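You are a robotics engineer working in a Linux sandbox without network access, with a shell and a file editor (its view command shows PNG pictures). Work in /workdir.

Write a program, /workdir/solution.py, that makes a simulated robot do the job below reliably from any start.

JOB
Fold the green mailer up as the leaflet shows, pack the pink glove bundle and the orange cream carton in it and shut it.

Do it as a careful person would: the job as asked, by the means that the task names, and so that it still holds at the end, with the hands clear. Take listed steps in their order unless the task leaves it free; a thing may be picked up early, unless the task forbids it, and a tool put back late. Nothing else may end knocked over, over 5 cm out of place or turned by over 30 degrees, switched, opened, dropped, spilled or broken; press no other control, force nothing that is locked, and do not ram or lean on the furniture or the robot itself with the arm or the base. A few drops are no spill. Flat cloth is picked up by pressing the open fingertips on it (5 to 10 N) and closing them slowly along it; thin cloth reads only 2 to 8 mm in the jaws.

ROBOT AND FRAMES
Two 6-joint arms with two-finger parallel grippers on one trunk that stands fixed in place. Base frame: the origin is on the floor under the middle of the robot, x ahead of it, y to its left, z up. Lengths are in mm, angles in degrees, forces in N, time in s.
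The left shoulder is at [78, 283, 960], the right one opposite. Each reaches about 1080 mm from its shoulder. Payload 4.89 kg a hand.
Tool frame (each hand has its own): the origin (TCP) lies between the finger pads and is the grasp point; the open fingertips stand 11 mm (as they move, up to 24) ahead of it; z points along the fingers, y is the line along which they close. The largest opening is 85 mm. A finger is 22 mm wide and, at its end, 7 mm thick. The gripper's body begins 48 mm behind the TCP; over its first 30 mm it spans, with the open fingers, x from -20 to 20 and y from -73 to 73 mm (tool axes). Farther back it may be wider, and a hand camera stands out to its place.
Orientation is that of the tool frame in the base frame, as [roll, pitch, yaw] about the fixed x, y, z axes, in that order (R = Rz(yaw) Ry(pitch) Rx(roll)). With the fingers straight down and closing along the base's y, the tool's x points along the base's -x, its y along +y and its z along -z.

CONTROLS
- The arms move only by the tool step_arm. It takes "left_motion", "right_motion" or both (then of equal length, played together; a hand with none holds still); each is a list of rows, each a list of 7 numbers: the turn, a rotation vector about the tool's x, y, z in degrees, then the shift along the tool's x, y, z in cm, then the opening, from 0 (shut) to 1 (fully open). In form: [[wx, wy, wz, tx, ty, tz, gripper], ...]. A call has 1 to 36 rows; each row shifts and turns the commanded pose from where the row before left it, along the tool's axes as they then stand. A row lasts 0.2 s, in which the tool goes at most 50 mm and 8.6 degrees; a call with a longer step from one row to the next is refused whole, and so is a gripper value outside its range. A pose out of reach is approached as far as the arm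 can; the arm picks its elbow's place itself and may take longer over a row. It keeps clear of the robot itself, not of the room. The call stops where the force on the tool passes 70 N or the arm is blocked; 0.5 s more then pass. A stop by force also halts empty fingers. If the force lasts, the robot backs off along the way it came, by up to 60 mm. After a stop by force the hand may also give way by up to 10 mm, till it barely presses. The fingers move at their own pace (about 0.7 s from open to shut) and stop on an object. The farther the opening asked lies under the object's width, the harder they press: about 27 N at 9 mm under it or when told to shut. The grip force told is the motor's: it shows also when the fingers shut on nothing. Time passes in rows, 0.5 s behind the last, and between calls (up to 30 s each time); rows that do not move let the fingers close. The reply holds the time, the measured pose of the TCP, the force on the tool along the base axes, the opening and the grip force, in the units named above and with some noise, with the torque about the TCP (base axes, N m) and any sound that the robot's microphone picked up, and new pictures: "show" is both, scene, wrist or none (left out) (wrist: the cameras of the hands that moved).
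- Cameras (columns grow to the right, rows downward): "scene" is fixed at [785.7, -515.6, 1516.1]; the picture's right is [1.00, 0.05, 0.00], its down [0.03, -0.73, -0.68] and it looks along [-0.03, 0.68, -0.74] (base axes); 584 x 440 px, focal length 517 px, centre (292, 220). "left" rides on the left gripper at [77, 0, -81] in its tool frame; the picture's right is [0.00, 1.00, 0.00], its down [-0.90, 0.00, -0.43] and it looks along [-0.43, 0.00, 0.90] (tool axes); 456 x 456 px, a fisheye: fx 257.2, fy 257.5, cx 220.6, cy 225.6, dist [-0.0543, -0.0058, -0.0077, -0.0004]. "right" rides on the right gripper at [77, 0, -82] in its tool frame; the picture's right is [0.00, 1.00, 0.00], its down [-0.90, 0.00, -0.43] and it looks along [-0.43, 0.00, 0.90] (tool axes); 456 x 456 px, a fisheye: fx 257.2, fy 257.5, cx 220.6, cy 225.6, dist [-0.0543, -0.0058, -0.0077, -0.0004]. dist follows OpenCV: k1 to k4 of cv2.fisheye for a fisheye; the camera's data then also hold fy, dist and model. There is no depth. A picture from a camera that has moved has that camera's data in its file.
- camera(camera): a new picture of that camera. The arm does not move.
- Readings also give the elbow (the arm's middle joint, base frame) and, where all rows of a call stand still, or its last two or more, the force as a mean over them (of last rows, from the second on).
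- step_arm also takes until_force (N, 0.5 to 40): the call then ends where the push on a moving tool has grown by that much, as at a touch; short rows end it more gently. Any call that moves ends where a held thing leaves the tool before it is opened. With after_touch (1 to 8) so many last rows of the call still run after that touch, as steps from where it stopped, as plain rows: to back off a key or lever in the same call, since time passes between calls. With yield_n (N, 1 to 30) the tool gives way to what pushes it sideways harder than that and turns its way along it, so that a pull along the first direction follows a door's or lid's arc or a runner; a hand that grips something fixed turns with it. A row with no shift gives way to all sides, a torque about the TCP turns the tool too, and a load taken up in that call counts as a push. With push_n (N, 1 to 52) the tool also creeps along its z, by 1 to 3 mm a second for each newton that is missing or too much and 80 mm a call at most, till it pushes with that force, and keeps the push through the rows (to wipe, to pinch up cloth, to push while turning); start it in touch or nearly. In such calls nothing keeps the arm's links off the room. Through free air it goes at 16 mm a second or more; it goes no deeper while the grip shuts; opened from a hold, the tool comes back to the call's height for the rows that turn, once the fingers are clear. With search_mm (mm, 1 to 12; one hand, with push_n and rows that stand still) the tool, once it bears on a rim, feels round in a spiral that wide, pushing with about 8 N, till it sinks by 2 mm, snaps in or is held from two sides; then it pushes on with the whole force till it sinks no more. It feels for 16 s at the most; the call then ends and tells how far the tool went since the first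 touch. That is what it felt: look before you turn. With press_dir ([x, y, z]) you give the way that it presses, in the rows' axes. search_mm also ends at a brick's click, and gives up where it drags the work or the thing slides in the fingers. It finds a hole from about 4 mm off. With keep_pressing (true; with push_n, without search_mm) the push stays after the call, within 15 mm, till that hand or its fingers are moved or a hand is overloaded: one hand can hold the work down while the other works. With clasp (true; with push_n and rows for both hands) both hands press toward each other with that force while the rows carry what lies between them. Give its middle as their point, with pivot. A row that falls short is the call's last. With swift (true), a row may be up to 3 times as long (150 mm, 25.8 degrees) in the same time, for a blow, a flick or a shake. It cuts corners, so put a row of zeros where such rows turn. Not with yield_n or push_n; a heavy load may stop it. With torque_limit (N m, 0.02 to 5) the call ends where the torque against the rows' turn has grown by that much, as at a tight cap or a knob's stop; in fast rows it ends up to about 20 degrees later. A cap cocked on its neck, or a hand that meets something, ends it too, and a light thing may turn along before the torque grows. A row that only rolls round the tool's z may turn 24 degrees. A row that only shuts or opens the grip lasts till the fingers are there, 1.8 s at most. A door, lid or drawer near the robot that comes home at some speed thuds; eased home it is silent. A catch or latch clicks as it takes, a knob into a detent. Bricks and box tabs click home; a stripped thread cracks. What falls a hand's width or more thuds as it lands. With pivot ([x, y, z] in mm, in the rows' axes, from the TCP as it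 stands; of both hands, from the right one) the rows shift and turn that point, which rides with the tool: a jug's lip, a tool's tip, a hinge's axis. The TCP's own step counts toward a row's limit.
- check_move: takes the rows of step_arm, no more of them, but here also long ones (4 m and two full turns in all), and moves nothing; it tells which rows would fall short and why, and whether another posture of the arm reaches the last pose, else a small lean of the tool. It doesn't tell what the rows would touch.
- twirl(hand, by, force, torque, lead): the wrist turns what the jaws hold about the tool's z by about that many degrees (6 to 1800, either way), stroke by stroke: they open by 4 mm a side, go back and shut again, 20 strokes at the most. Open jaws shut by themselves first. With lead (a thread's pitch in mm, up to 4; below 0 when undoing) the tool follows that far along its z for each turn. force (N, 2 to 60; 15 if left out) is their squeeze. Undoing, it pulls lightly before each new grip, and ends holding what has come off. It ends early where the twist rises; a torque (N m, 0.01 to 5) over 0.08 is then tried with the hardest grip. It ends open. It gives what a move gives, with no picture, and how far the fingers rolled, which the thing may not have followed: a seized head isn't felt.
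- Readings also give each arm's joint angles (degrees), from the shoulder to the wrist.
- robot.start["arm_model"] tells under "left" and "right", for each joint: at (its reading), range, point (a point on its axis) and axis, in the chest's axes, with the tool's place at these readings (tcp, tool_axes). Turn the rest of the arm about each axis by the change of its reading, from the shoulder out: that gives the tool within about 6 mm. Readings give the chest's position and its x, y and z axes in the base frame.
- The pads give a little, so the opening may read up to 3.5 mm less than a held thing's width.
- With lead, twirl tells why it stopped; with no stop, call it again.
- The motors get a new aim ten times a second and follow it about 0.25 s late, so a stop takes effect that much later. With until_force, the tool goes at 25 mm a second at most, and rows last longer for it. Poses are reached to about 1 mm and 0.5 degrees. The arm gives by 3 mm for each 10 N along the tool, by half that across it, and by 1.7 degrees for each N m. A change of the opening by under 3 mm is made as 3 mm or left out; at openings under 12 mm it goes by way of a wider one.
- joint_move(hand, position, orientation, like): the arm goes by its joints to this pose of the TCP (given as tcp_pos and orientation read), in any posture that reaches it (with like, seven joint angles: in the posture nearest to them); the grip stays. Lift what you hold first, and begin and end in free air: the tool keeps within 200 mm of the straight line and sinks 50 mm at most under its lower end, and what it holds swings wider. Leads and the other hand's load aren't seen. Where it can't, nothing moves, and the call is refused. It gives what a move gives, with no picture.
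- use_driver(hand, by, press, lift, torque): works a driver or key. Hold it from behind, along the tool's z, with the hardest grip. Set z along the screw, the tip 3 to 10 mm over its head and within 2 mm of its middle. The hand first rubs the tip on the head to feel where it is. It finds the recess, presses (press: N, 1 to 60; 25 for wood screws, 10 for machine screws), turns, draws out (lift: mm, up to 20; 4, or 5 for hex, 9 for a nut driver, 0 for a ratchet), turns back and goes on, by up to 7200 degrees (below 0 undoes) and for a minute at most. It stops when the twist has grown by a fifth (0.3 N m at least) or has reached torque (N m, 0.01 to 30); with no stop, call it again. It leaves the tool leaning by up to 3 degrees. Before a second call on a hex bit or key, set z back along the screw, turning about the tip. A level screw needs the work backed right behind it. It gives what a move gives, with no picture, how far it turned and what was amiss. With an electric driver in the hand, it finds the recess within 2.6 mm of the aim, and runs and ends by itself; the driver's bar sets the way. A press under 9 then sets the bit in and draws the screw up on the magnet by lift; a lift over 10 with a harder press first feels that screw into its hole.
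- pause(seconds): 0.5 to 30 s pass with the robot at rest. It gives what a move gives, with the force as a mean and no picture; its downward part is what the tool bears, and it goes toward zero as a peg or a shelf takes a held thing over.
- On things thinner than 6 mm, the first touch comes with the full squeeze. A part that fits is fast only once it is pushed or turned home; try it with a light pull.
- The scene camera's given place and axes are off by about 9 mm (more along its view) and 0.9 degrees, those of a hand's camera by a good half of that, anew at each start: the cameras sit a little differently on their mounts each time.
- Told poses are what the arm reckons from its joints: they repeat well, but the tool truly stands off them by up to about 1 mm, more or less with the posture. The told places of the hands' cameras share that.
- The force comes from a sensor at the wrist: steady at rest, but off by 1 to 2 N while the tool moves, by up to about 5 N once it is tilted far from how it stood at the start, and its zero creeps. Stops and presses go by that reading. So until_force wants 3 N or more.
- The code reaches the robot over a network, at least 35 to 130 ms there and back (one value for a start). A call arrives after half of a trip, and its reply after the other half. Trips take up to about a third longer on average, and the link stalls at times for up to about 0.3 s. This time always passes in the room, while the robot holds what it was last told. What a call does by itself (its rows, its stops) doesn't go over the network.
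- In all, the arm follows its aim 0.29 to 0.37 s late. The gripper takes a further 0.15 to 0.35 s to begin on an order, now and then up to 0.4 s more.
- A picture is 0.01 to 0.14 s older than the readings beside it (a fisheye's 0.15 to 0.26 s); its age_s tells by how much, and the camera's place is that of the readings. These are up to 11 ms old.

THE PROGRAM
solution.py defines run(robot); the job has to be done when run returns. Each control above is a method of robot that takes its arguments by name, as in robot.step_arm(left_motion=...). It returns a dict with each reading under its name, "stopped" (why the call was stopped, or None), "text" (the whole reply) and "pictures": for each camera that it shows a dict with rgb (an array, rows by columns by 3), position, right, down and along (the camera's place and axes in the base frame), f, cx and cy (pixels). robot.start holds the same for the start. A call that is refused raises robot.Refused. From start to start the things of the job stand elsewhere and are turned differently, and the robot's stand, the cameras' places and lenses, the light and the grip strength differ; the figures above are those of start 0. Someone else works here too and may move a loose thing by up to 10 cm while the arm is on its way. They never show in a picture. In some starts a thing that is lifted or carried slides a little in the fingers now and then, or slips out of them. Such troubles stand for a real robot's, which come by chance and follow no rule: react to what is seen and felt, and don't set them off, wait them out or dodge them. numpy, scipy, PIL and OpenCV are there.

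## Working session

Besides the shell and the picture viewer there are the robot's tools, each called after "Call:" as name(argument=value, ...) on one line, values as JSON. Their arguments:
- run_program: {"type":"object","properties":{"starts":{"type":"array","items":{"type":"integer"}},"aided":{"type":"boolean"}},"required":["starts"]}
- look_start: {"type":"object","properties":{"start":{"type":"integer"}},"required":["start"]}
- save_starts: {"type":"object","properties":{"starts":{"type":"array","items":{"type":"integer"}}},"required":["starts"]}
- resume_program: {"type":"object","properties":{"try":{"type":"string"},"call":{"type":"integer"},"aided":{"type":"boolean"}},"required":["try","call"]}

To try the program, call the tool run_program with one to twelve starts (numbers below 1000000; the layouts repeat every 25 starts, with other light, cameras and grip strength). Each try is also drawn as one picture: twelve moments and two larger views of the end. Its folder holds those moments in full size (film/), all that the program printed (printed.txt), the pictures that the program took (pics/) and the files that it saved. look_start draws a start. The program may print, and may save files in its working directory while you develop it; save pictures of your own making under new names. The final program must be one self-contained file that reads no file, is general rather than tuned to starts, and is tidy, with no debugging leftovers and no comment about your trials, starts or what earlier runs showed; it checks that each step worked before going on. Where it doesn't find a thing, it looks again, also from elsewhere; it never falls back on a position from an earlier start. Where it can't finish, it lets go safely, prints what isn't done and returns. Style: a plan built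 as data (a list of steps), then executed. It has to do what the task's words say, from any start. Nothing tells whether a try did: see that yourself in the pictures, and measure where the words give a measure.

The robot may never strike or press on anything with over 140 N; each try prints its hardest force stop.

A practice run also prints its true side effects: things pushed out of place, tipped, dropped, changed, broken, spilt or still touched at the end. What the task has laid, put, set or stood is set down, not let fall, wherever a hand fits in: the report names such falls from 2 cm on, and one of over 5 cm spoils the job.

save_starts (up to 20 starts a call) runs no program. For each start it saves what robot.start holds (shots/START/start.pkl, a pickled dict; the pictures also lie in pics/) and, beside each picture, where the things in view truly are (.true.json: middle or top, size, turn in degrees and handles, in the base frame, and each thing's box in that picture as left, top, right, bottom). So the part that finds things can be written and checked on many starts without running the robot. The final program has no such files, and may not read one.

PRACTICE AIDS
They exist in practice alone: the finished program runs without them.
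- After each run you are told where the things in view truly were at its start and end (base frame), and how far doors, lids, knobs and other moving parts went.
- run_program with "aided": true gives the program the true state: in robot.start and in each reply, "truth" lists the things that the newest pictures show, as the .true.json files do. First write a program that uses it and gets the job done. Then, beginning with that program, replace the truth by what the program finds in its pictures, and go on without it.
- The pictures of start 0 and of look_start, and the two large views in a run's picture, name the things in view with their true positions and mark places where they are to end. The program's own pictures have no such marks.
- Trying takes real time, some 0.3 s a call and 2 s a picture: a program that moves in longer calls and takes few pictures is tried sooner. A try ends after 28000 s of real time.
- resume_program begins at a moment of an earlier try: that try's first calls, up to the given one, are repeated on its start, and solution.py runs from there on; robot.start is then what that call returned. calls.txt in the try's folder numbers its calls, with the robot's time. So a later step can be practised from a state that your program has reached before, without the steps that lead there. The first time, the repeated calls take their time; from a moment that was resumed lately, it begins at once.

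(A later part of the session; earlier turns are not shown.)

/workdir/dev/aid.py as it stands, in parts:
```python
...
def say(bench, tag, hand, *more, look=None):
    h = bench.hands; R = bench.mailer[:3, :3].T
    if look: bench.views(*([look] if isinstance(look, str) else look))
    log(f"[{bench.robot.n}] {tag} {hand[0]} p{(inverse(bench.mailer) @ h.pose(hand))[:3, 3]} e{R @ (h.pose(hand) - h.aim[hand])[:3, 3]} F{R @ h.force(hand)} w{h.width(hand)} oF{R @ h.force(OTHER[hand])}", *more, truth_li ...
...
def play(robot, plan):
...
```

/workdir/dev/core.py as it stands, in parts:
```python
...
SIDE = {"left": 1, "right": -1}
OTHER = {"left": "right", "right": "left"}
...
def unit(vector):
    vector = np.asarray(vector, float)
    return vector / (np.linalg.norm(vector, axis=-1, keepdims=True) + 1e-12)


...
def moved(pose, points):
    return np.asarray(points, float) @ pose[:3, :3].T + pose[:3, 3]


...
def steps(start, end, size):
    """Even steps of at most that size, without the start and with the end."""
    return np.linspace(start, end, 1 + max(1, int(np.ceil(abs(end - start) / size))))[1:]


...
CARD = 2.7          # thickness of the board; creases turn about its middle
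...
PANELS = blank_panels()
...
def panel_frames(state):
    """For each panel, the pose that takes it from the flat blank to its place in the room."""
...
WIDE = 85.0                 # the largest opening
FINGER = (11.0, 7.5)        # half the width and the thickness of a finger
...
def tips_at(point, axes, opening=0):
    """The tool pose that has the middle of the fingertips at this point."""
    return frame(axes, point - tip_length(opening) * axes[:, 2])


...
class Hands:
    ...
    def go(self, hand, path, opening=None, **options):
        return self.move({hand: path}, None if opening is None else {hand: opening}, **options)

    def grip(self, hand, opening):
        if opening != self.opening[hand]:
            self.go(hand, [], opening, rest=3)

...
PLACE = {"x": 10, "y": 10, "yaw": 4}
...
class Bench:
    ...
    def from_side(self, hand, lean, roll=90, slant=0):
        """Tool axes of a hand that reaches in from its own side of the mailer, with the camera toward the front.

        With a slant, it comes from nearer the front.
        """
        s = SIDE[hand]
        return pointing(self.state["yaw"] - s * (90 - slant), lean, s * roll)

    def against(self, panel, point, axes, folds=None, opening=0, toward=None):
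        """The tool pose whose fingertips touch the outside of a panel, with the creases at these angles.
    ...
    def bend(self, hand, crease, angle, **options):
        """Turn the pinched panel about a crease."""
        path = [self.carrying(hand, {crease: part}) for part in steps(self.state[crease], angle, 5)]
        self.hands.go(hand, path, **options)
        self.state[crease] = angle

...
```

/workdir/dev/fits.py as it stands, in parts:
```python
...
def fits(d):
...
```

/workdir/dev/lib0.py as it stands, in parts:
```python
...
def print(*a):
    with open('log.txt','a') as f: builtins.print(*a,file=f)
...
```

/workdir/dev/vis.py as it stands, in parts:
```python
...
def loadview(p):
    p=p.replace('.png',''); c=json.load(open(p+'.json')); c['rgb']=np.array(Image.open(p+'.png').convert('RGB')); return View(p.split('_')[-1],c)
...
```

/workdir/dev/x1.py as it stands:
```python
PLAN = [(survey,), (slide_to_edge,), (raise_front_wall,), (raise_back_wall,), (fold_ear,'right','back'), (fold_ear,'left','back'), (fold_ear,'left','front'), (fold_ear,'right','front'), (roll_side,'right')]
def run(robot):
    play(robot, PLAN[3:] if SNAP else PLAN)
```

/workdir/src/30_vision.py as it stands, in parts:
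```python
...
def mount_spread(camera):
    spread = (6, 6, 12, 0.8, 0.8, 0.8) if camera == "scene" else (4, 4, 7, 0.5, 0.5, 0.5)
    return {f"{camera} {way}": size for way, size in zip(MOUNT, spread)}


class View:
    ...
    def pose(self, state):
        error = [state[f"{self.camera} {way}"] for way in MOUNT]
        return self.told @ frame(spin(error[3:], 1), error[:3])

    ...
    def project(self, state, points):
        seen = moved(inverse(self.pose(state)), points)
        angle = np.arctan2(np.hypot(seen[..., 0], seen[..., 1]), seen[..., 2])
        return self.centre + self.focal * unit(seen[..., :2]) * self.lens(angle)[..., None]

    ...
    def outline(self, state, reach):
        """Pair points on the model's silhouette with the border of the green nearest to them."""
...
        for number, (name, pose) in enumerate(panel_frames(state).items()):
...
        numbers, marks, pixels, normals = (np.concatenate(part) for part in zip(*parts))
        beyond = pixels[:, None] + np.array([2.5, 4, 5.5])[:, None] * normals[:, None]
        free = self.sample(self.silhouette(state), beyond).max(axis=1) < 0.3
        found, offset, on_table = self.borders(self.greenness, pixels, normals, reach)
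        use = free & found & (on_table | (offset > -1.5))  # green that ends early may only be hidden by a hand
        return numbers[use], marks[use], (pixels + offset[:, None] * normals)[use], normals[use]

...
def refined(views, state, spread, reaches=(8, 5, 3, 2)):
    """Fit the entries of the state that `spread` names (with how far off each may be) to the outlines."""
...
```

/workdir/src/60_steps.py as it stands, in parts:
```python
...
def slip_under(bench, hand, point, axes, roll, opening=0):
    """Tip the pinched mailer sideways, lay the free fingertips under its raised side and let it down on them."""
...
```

View /workdir/tmp/a.png

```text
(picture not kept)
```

```bash
cd /workdir && python3 - <<'E'
p='src/30_vision.py'; s=open(p).read()
a=s.index('            marks, outward = PANELS'); b=s.index('        numbers, marks, pixels, normals = (np')
s=s[:a]+'''            upper = (eye - pose[:3, 3]) @ pose[:3, 2] > CARD / 2    # only the faces are green, not the cut edges
            marks, outward = PANELS[name].marks + upper * CARD * Z, PANELS[name].normals
            pixels, ahead, out = self.project(state, moved(pose, [marks, marks + np.cross(Z, outward), marks + outward]))
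            normals = unit((ahead - pixels)[:, ::-1] * (1, -1))
            normals *= np.sign(np.sum(normals * (out - pixels), axis=1))[:, None]
            parts.append((np.full(len(marks), number), marks, pixels, normals))
'''+s[b:]
s=s.replace('''        parts = []
        for number,''','''        parts, eye = [], self.pose(state)[:3, 3]
        for number,''')
open(p,'w').write(s)
E
cat >> src/60_steps.py <<'E'
def roll_side(bench, hand):
    """Raise a side wall from below, push its inner half over the ears and squeeze it home."""
    hands, holder, s = bench.hands, OTHER[hand], SIDE[hand]
    outer, top, inner = (f"{hand} {name}" for name in ("outer wall", "wall top", "inner wall"))
    bench.bend(holder, "front wall", 90)

    def raising(angle):
        axes = bench.from_side(hand, np.interp(angle, (10, 65), (55, 0)))
        end = (np.interp(angle, (45, 65), (-32, -15)), s * 218.6, 0)
        rim = moved(panel_frames({**bench.state, outer: angle})[inner], end)
        return tips_at(rim + axes @ (0, s * FINGER[1], 19), axes)

    def rolling(angle):
        folds = {outer: 91, top: angle / 2, inner: angle / 2}
        return bench.against(inner, (0, s * 198), bench.from_side(hand, 0), folds, WIDE, -s * Y)

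    slip_under(bench, hand, (-32, s * 198), bench.from_side(hand, 55), 7)
    say(bench, "under", hand, look=holder)
    hands.go(hand, [*map(raising, steps(10, 65, 5))], pace=14, rest=1)
    say(bench, "65", hand, look=holder)
    hands.grip(hand, WIDE)
    say(bench, "opened", hand, look=holder)
    for a, b in ((-10, 30), (30, 60), (60, 90)):
        hands.go(hand, [*map(rolling, steps(a, b, 10))], pace=8, rest=1)
        say(bench, f"roll {b}", hand, look=holder)
    astride = tips_at(moved(bench.mailer, (0, s * 85, 31)), bench.from_side(hand, 0), WIDE)
    hands.go(hand, [astride], pace=6, rest=1)
    say(bench, "astride", hand, look=SIDE)
    for w in (50, 22, 0):
        hands.grip(hand, w)
        say(bench, f"squeeze {w}", hand, look=holder)
    hands.grip(hand, 40)
    say(bench, "eased", hand, look=holder)


E
cat > dev/x2.py <<'E'
def run(robot):
    play(robot, [(roll_side,'right')])
E
sed -i "s/(fold_ear,'right','front')\]/(fold_ear,'right','front'), (roll_side,'right')]/" dev/x1.py
dev/build.sh dev/aid.py dev/x1.py; cat > tmp/t3.py <<'E'
import sys; sys.path.insert(0,'dev')
from fits import *
n,ps,st=fits('runs/013_start14')[0]; V=[loadview(p) for p in ps]
whole={"x": 40, "y": 40, "z": 40, "yaw": 5}
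for c in ('scene','left','right'): whole.update(mount_spread(c))
cal=refined(V,st,whole); print({k:round(float(cal[k]),2) for k in ('x','y','z','yaw')})
for n,ps,st in fits('runs/014_start14'):
    st.update({k:cal[k] for k in whole if k not in('x','y','yaw')})
    st=refined([loadview(p) for p in ps],st,{**PLACE,'front wall':15,'back wall':15}); print(n,*['%.1f'%st[k] for k in ('x','y','yaw','front wall','back wall')])
E
python3 tmp/t3.py & python3 dev/sim.py 14; wait; sed -n '/done fold_ear right front/,$p' tmp/sim/14/log.txt | sed 's/ e\[[^]]*\]//'
```

```text
{'x': 692.31, 'y': 108.82, 'z': 729.81, 'yaw': 36.7}
47 644.3 160.7 0.1 81.0 0.5
78 645.8 157.2 -0.3 78.1 88.0
97 644.5 159.0 0.1 78.5 78.5
104 642.6 158.5 0.1 78.6 86.5
123 641.7 158.3 0.2 78.2 80.1
130 641.3 158.6 0.3 87.1 78.3
149 641.5 158.4 0.3 79.4 76.0
156 639.7 158.9 0.4 86.9 75.1
== [168] t=288 done fold_ear right front
[172] tipped l p[-56.5  52.3  79.5] F[ 0.5 -0.6  0. ] w2.4 oF[0. 0. 0.] TRUE 632,153,755 y-0 t11 bw=60 fw=81 lbe=96 lfe=97 low=2 rbe=96 rfe=97
[175] under r p[ -31.9 -218.1   27.8] F[ 0.5 -0.6 -1. ] w-0.0 oF[0.  0.  0.6] TRUE 633,150,735 y1 t4 bw=65 fw=86 lbe=96 lfe=97 rbe=95 rfe=97 riw=2 row=10 rwt=2
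[177] 65 r p[ -14.9 -152.5  124.3] F[ 1.2 -2.   0.5] w-0.0 oF[-6.1 -0.3 -2.8] TRUE 633,150,738 y0 t4 bw=68 fw=87 lbe=96 lfe=97 rbe=95 rfe=97 riw=2 row=61 rwt=2
   !! [178] HIT right:knuckle~right inner wall
[179] opened r p[ -14.9 -152.4  124.2] F[ 0.5 -1.   0.4] w84.9 oF[-0.5  0.7 -0.8] TRUE 633,149,739 y0 t4 bw=68 fw=87 lbe=96 lfe=97 rbe=95 rfe=97 row=80 rwt=2
[181] roll 30 r p[   0.4 -116.3  118.9] F[ 1.8 -3.9  1.9] w84.8 oF[-1.4  3.5 -0.8] TRUE 633,151,739 y0 t5 bw=66 fw=86 lbe=96 lfe=97 low=3 rbe=96 rfe=119 riw=8 row=92 rwt=18
[183] roll 60 r p[  0.3 -97.2 104. ] F[ 0.  -1.3  2.6] w84.9 oF[ 0.7  1.  -1. ] TRUE 633,152,735 y0 t5 bw=65 fw=85 lbe=96 lfe=97 rbe=99 rfe=116 riw=11 row=92 rwt=49
[185] roll 90 r p[  0.  -89.   82.7] F[ 0.1 -1.4  6.1] w85.0 oF[ 0.6  0.3 -2.6] TRUE 633,153,735 y1 t5 bw=64 fw=85 lbe=96 lfe=97 rbe=104 rfe=116 riw=24 row=92 rwt=67
[188] astride r p[ -0.1 -84.5  42.6] F[-1.4  1.8  2.2] w85.1 oF[ 1.7 -2.3 -1.1] TRUE 633,152,735 y0 t4 bw=64 fw=86 lbe=96 lfe=97 rbe=88 rfe=94 riw=85 row=87 rwt=54
[190] squeeze 50 r p[ -0.4 -83.4  41.9] F[-2.5  5.5 -0.4] w50.3 oF[ 2.8 -5.5  0.6] TRUE 633,147,740 y0 t5 bw=64 fw=87 lbe=96 lfe=97 rbe=88 rfe=91 riw=106 row=88 rwt=47
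[192] squeeze 22 r p[ -0.2 -83.   42. ] F[-1.4  6.4  0.6] w22.3 oF[ 0.9 -6.   0.1] TRUE 633,146,740 y-0 t5 bw=64 fw=86 lbe=96 lfe=97 low=3 rbe=89 rfe=89 riw=117 row=89 rwt=49
   !! [193] HIT right:knuckle~right inner wall
[194] squeeze 0 r p[  0.1 -85.2  40.8] F[ 1.7 -1.9 -3.8] w7.7 oF[-1.7  1.7  3.3] TRUE 633,150,741 y1 t2 bw=63 fw=88 lbe=96 lfe=97 rbe=90 rfe=89 riw=126 row=90 rwt=54
[196] eased r p[ -0.3 -83.6  42.2] F[-1.3  4.6  0.3] w40.2 oF[ 1.  -4.4 -0.1] TRUE 633,147,738 y0 t5 bw=63 fw=86 lbe=96 lfe=97 rbe=88 rfe=90 riw=115 row=89 rwt=44
== [196] t=311 done roll_side right
```

```bash
cd /workdir; ls; ls src dev runs; wc -l src/* dev/*
```

```text
__pycache__
dev
pics
runs
shots
solution.py
src
start0
tmp
dev:
aid.py
build.sh
cam.py
core.py
e1.py
e2.py
e3.py
e4.py
e5.py
e6.py
fits.py
handmodel.py
lib0.py
mont.py
sim.py
snap.py
vis.py
x1.py
x2.py

runs:
003_start19
004_start14
005_start14
006_start14
006_start18
006_start7
007_start14
007_start18
008_start14
009_start14
010_start18
010_start19
011_start19
012_start14
013_start14
014_start14

src:
10_geometry.py
20_model.py
30_vision.py
40_motion.py
50_bench.py
60_steps.py
    94 src/10_geometry.py
    77 src/20_model.py
   207 src/30_vision.py
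   166 src/40_motion.py
   124 src/50_bench.py
   231 src/60_steps.py
    51 dev/aid.py
     3 dev/build.sh
    18 dev/cam.py
   899 dev/core.py
    11 dev/e1.py
    28 dev/e2.py
    40 dev/e3.py
    26 dev/e4.py
    30 dev/e5.py
    36 dev/e6.py
    30 dev/fits.py
    21 dev/handmodel.py
    94 dev/lib0.py
    15 dev/mont.py
   161 dev/sim.py
     4 dev/snap.py
    22 dev/vis.py
     3 dev/x1.py
     2 dev/x2.py
  2393 total
```

```bash
cd /workdir; cat src/10_geometry.py src/20_model.py src/30_vision.py
```

```text
"""Fold a roll-end mailer from its flat blank, pack the two goods in it and shut it.

Lengths are in mm, angles in degrees and poses are 4 x 4 matrices. The mailer's frame lies on the
table under the middle of its floor, with x toward the lid, y to the left and z up.
"""
import re

import cv2
import numpy as np
from scipy.optimize import least_squares
from scipy.spatial.transform import Rotation

X, Y, Z = np.eye(3)
SIDE = {"left": 1, "right": -1}
OTHER = {"left": "right", "right": "left"}


class Failed(Exception):
    """A step did not come out as it should."""


# ---------------------------------------------------------------- geometry

def unit(vector):
    vector = np.asarray(vector, float)
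    return vector / (np.linalg.norm(vector, axis=-1, keepdims=True) + 1e-12)


def cos(angle):
    return np.cos(np.radians(angle))


def sin(angle):
    return np.sin(np.radians(angle))


def bearing(vector):
    return np.degrees(np.arctan2(vector[1], vector[0]))


def heading(angle):
    return np.array([cos(angle), sin(angle), 0.0])


def wrapped(angle, period=360):
    return (angle + period / 2) % period - period / 2


def frame(axes, origin):
    pose = np.eye(4)
    pose[:3, :3], pose[:3, 3] = axes, origin
    return pose


def shift(vector):
    return frame(np.eye(3), vector)


def spin(axis, angle):
    return cv2.Rodrigues(np.radians(angle) * np.asarray(axis, float))[0]


def turn(axis, angle, about=(0, 0, 0)):
    axes = spin(axis, angle)
    return frame(axes, about - axes @ np.asarray(about, float))


def inverse(pose):
    return frame(pose[:3, :3].T, -pose[:3, :3].T @ pose[:3, 3])


def moved(pose, points):
    return np.asarray(points, float) @ pose[:3, :3].T + pose[:3, 3]


def twist(a, b):
    """The rotation vector from pose a to pose b, in a's axes."""
    return Rotation.from_matrix(a[:3, :3].T @ b[:3, :3]).as_rotvec(degrees=True)


def blend(a, b, share):
    return frame(a[:3, :3] @ spin(twist(a, b), share), a[:3, 3] + share * (b[:3, 3] - a[:3, 3]))


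def gap(a, b):
    """The distance and the angle between two poses."""
    return np.linalg.norm(a[:3, 3] - b[:3, 3]), np.linalg.norm(twist(a, b))


def steps(start, end, size):
    """Even steps of at most that size, without the start and with the end."""
    return np.linspace(start, end, 1 + max(1, int(np.ceil(abs(end - start) / size))))[1:]


# ---------------------------------------------------------------- the mailer's shape

CARD = 2.7          # thickness of the board; creases turn about its middle
HALF_DEPTH = 56.5   # from the middle of the floor to the creases of the front and the back wall
HALF_WIDTH = 88.3   # and to the creases of the side walls
WALL = 63.0         # height of the walls


class Panel:
    """A stiff piece of the blank as it lies flat: its outline and the crease it hangs on."""

    def __init__(self, outline, parent=None, crease=(0, 0), outward=X):
        self.parent = parent
        self.crease = np.array([*crease, CARD / 2])
        self.outward = outward
        self.axis = np.cross(outward, Z)
        corners = np.array(outline, float)
        if cv2.contourArea(corners.astype(np.float32), oriented=True) < 0:
            corners = corners[::-1]
        rim, marks, normals = [], [], []
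        for a, b in zip(corners, np.roll(corners, -1, axis=0)):
            count = int(np.ceil(np.linalg.norm(b - a) / 5))
            rim += [a + (b - a) * i / count for i in range(0, count, 3)]
            marks += [a + (b - a) * (i + 0.5) / count for i in range(count)]
            normals += [unit([b[1] - a[1], a[0] - b[0]])] * count
        self.rim, self.marks, self.normals = (np.pad(v, ((0, 0), (0, 1))) for v in (rim, marks, normals))


def blank_panels():
    """All panels by name, each after its parent."""
    def both_y(half):
        return half + [(x, -y) for x, y in reversed(half)]

    def both_x(half):
        return half + [(-x, y) for x, y in reversed(half)]

    d, w, rim = HALF_DEPTH, HALF_WIDTH, HALF_DEPTH + WALL
    flap = [(229.1, 72.5), (265.3, 72.3), (273.5, 70.1), (280.5, 65), (285, 57.5), (285.8, 48.8)]
    ear = [(60, 85), (117.4, 85), (115.6, 112), (101.4, 137), (63, 137), (60, 133)]
    wing = [(121.5, 77), (126.7, 92.9), (134.2, 104.1), (146.7, 116.2), (168.4, 130.8), (203.9, 130.7), (222.9, 77)]
    panels = {
        "floor": Panel(both_y([(-d, w), (d, w)])),
        "front wall": Panel(both_y([(9 - rim, 3), (-rim, 9), (-rim, 85), (-d, 85)]), "floor", (-d, 0), -X),
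        "back wall": Panel(both_y([(d, 85), (rim, 85)]), "floor", (d, 0), X),
        "lid": Panel(both_y([(rim, 77), (229.1, 77)]), "back wall", (rim, 0), X),
        "tuck flap": Panel(both_y(flap), "lid", (229.1, 0), X),
    }
    for side, s in SIDE.items():
        for name, parent, crease, outline in (
                ("front ear", "front wall", (-d, 85), [(-x, y) for x, y in ear]),
                ("back ear", "back wall", (d, 85), ear),
                ("lid wing", "lid", (rim, 77), wing),
                ("outer wall", "floor", (0, w), both_x([(57.9, w), (57.9, 151.4)])),
                ("wall top", f"{side} outer wall", (0, 151.4), both_x([(54, 151.4), (53.8, 158.1)])),
                ("inner wall", f"{side} wall top", (0, 158.1), both_x([(53.8, 158.1), (50.8, 218.6)]))):
            panels[f"{side} {name}"] = Panel(np.multiply(outline, (1, s)), parent, np.multiply(crease, (1, s)), s * Y)
    return panels


PANELS = blank_panels()


def mailer_frame(state):
    return frame(spin(Z, state["yaw"]), (state["x"], state["y"], state["z"]))


def panel_frames(state):
    """For each panel, the pose that takes it from the flat blank to its place in the room."""
    frames = {}
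    for name, panel in PANELS.items():
        if panel.parent is None:
            frames[name] = mailer_frame(state)
        else:
            frames[name] = frames[panel.parent] @ turn(panel.axis, state[name], panel.crease)
    return frames


# ---------------------------------------------------------------- seeing

MOUNT = ("right", "down", "along", "pitch", "pan", "roll")  # the ways a camera can be off its told place


def mount_spread(camera):
    spread = (6, 6, 12, 0.8, 0.8, 0.8) if camera == "scene" else (4, 4, 7, 0.5, 0.5, 0.5)
    return {f"{camera} {way}": size for way, size in zip(MOUNT, spread)}


class View:
    """One picture with its camera. A state holds the mailer's pose and folds and the cameras' errors."""

    def __init__(self, camera, picture):
        self.camera = camera
        self.rgb = np.asarray(picture["rgb"], np.float32)
        self.told = frame(np.transpose([picture[k] for k in MOUNT[:3]]), picture["position"])
        self.focal = np.array([picture["f"], picture.get("fy", picture["f"])])
        self.centre = np.array([picture["cx"], picture["cy"]]) - 0.5
        self.fisheye = picture.get("dist")
        red, green, blue = np.moveaxis(cv2.GaussianBlur(self.rgb, (0, 0), 0.8), 2, 0)
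        self.greenness = np.minimum(green - red, 1.3 * (green - blue)) / (green + 15) - 0.12
        self.green = self.greenness > 0
        self.table = (red > green) & (green > blue) & (red - blue > 0.2 * red + 8) & (red > 60)
        self.evidence = self.green.astype(np.float32) - np.where(self.table, 1, 0.2) * ~self.green

    def pose(self, state):
        error = [state[f"{self.camera} {way}"] for way in MOUNT]
        return self.told @ frame(spin(error[3:], 1), error[:3])

    def lens(self, angle):
        """How far from the centre, in focal lengths, a ray at this angle (radians) is drawn."""
        if self.fisheye is None:
            return np.tan(np.minimum(angle, 1.3))
        angle = np.minimum(angle, 1.4)
        return angle * np.polyval([*self.fisheye[::-1], 1], angle ** 2)

    def project(self, state, points):
        seen = moved(inverse(self.pose(state)), points)
        angle = np.arctan2(np.hypot(seen[..., 0], seen[..., 1]), seen[..., 2])
        return self.centre + self.focal * unit(seen[..., :2]) * self.lens(angle)[..., None]

    def on_level(self, state, pixels, height):
        """Where the rays through these pixels meet a level plane."""
        offset = (np.asarray(pixels, float) - self.centre) / self.focal
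        angles = np.linspace(0, 1.3, 400)
        angle = np.interp(np.linalg.norm(offset, axis=-1, keepdims=True), self.lens(angles), angles)
        pose = self.pose(state)
        rays = np.concatenate([unit(offset) * np.sin(angle), np.cos(angle)], axis=-1) @ pose[:3, :3].T
        return pose[:3, 3] + rays * (height - pose[2, 3]) / np.minimum(rays[..., 2:], -0.05)

    def sample(self, image, pixels):
        pixels = np.asarray(pixels, np.float32)
        return cv2.remap(image.astype(np.float32), pixels[..., 0], pixels[..., 1], cv2.INTER_LINEAR)

    def silhouette(self, state):
        mask = np.zeros(self.green.shape, np.uint8)
        rims = [moved(pose, PANELS[name].rim + Z * CARD / 2) for name, pose in panel_frames(state).items()]
        pixels = np.round(16 * self.project(state, np.vstack(rims))).astype(np.int32)
        for rim in np.split(pixels, np.cumsum([len(rim) for rim in rims])[:-1]):
            cv2.fillPoly(mask, [rim], 1, shift=4)
        return mask

    def support(self, state):
        """Green pixels inside the model's silhouette, less those that are surely not the mailer."""
        return float(self.evidence[self.silhouette(state) > 0].sum())

    def borders(self, inside, pixels, normals, reach):
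        """Along each normal, the nearest place where the signed map `inside` ends.

        Gives whether there is one, how far out it lies, and whether bare table lies beyond it.
        """
        along = np.arange(-reach - 4, reach + 4.1, 0.5)
        lines = pixels[:, None] + along[:, None] * normals[:, None]
        within = self.sample(inside, lines) > 0
        ends = within[:, 8:-8] & ~within[:, 9:-7] & within[:, 4:-12] & ~within[:, 13:-3]
        index = 8 + np.argmin(np.where(ends, abs(along[8:-8]), np.inf), axis=1)
        rows = np.arange(len(pixels))
        colours = self.sample(self.rgb, lines)[rows[:, None], index[:, None] + np.arange(-5, 7)]
        inner, outer = colours[:, :2].mean(axis=1), colours[:, -2:].mean(axis=1)
        contrast = inner - outer
        share = np.einsum("nkc,nc->nk", colours - outer[:, None], contrast) / (1 + (contrast ** 2).sum(axis=1))[:, None]
        offset = along[index] - 1.75 + 0.5 * share[:, 2:-2].sum(axis=1)
        found = ends.any(axis=1) & (abs(offset - along[index]) < 2)
        return found, offset, self.sample(self.table, lines)[rows, index + 6] > 0.5

    def outline(self, state, reach):
        """Pair points on the model's silhouette with the border of the green nearest to them."""
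        parts, eye = [], self.pose(state)[:3, 3]
        for number, (name, pose) in enumerate(panel_frames(state).items()):
            upper = (eye - pose[:3, 3]) @ pose[:3, 2] > CARD / 2    # only the faces are green, not the cut edges
            marks, outward = PANELS[name].marks + upper * CARD * Z, PANELS[name].normals
            pixels, ahead, out = self.project(state, moved(pose, [marks, marks + np.cross(Z, outward), marks + outward]))
            normals = unit((ahead - pixels)[:, ::-1] * (1, -1))
            normals *= np.sign(np.sum(normals * (out - pixels), axis=1))[:, None]
            parts.append((np.full(len(marks), number), marks, pixels, normals))
        numbers, marks, pixels, normals = (np.concatenate(part) for part in zip(*parts))
        beyond = pixels[:, None] + np.array([2.5, 4, 5.5])[:, None] * normals[:, None]
        free = self.sample(self.silhouette(state), beyond).max(axis=1) < 0.3
        found, offset, on_table = self.borders(self.greenness, pixels, normals, reach)
        use = free & found & (on_table | (offset > -1.5))  # green that ends early may only be hidden by a hand
        return numbers[use], marks[use], (pixels + offset[:, None] * normals)[use], normals[use]

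    def misfit(self, state):
        """The share of the silhouette's area that the picture clearly contradicts."""
        mask = self.silhouette(state)
        _, blobs = cv2.connectedComponents(self.green.astype(np.uint8))
        own = self.green & np.isin(blobs, np.unique(blobs[mask > 0]))
        distance = cv2.distanceTransform(1 - mask, cv2.DIST_L2, 3)
        spilt = own & (distance > 2) & (distance < 25)
        bare = self.table & (cv2.erode(mask, np.ones((5, 5), np.uint8)) > 0)
        return (spilt.sum() + bare.sum() + 1) / ((own & (mask > 0)).sum() + 1)


def refined(views, state, spread, reaches=(8, 5, 3, 2)):
    """Fit the entries of the state that `spread` names (with how far off each may be) to the outlines."""
    names = list(spread)
    start, sizes = np.array([state[n] for n in names], float), np.array([spread[n] for n in names], float)

    def state_at(change):
        return {**state, **dict(zip(names, start + change * sizes))}

    def residuals(change, pairs, scale):
        trial = state_at(change)
        frames = np.array(list(panel_frames(trial).values()))
        parts = [change]
        for view, (numbers, marks, pixels, normals) in zip(views, pairs):
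            points = np.einsum("nij,nj->ni", frames[numbers, :3, :3], marks) + frames[numbers, :3, 3]
            miss = np.sum((view.project(trial, points) - pixels) * normals, axis=1)
            parts.append(np.sign(miss) * scale * np.sqrt(np.log1p((miss / scale) ** 2)))
        return np.concatenate(parts)

    change = np.zeros(len(names))
    for reach in reaches:
        pairs = [view.outline(state_at(change), reach) for view in views]
        change = least_squares(residuals, change, args=(pairs, reach / 3), diff_step=None, max_nfev=6).x
    return state_at(change)


def climbed(views, state, strides):
    """Coarse search: step the named entries while the silhouettes fit better, then halve the strides."""
    def score(trial):
        return sum(view.support(trial) for view in views)

    best = score(state)
    for scale in (1, 0.5, 0.25):
        better = True
        while better:
            better = False
            for name, stride in strides.items():
                for sign in (1, -1):
                    trial = {**state, name: state[name] + sign * scale * stride}
                    if (value := score(trial)) > best + 2:
                        state, best, better = trial, value, True
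                        break
    return state


def searched(view, state):
    """Find the mailer, folded as the state says, anywhere in one picture."""
    count, _, stats, middles = cv2.connectedComponentsWithStats(view.green.astype(np.uint8))
    if count < 2 or stats[1:, cv2.CC_STAT_AREA].max() < 800:
        raise Failed("the mailer is not in sight")
    middle = view.on_level(state, middles[1 + stats[1:, cv2.CC_STAT_AREA].argmax()], state["z"])
    trials = []
    for yaw in range(-180, 180, 15):
        trial = {**state, "x": middle[0], "y": middle[1], "yaw": yaw}
        drawn = view.on_level(state, np.argwhere(view.silhouette(trial)).mean(axis=0)[::-1], state["z"])
        trial["x"], trial["y"], _ = 2 * middle - drawn
        trials.append(trial)
    trials.sort(key=view.support)
    return max((climbed([view], trial, {"x": 12, "y": 12, "yaw": 6}) for trial in trials[-3:]), key=view.support)


def table_edge(views, state):
    """A frame on the table's edge nearest to the robot, with x into the table."""
    cell, middle = 3, np.array([state["x"], state["y"], state["z"]])
    span = np.arange(-390, 391, cell)
    grid = np.stack([*np.meshgrid(span, span), np.zeros((len(span),) * 2)], axis=-1)
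    votes = 0
    for view in views:
        warmth = cv2.GaussianBlur(view.rgb[..., 0] - view.rgb[..., 2], (0, 0), 1)
        top = view.table & (warmth > 0.62 * np.percentile(warmth[view.table], 70))
        votes = votes + view.sample(top, view.project(state, middle + grid))
    top = cv2.morphologyEx((votes > 1.5).astype(np.uint8), cv2.MORPH_OPEN, np.ones((3, 3), np.uint8))
    points = grid[(top > 0) & (np.linalg.norm(grid, axis=-1) < span[-1])]
    best = (0,)
    for angle in bearing(middle) + np.arange(-75, 76):
        profile = np.histogram(points @ heading(angle), span)[0]
        rise = np.convolve(profile, [1] * 5 + [-3] * 5, "same")[:len(span) // 2 + 10]
        best = max(best, (rise.max(), angle, span[rise.argmax()]))
    if best[0] < 250:
        raise Failed("the table's edge is not in sight")
    return frame(spin(Z, best[1]), middle + best[2] * heading(best[1]))


def tray_points(view, state):
    """Points round the blue tray."""
    red, green, blue = np.moveaxis(cv2.GaussianBlur(view.rgb, (0, 0), 1), 2, 0)
    count, blobs = cv2.connectedComponents(((blue > 1.5 * red + 5) & (blue > 1.2 * green)).astype(np.uint8))
    beside = cv2.dilate(view.table.astype(np.uint8), np.ones((7, 7), np.uint8)) > 0
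    if count < 2:
        raise Failed("the tray is not in sight")
    number = 1 + np.bincount(blobs[beside], minlength=count)[1:].argmax()
    return view.on_level(state, np.argwhere(blobs == number)[::10, ::-1], state["z"] + 5)
```

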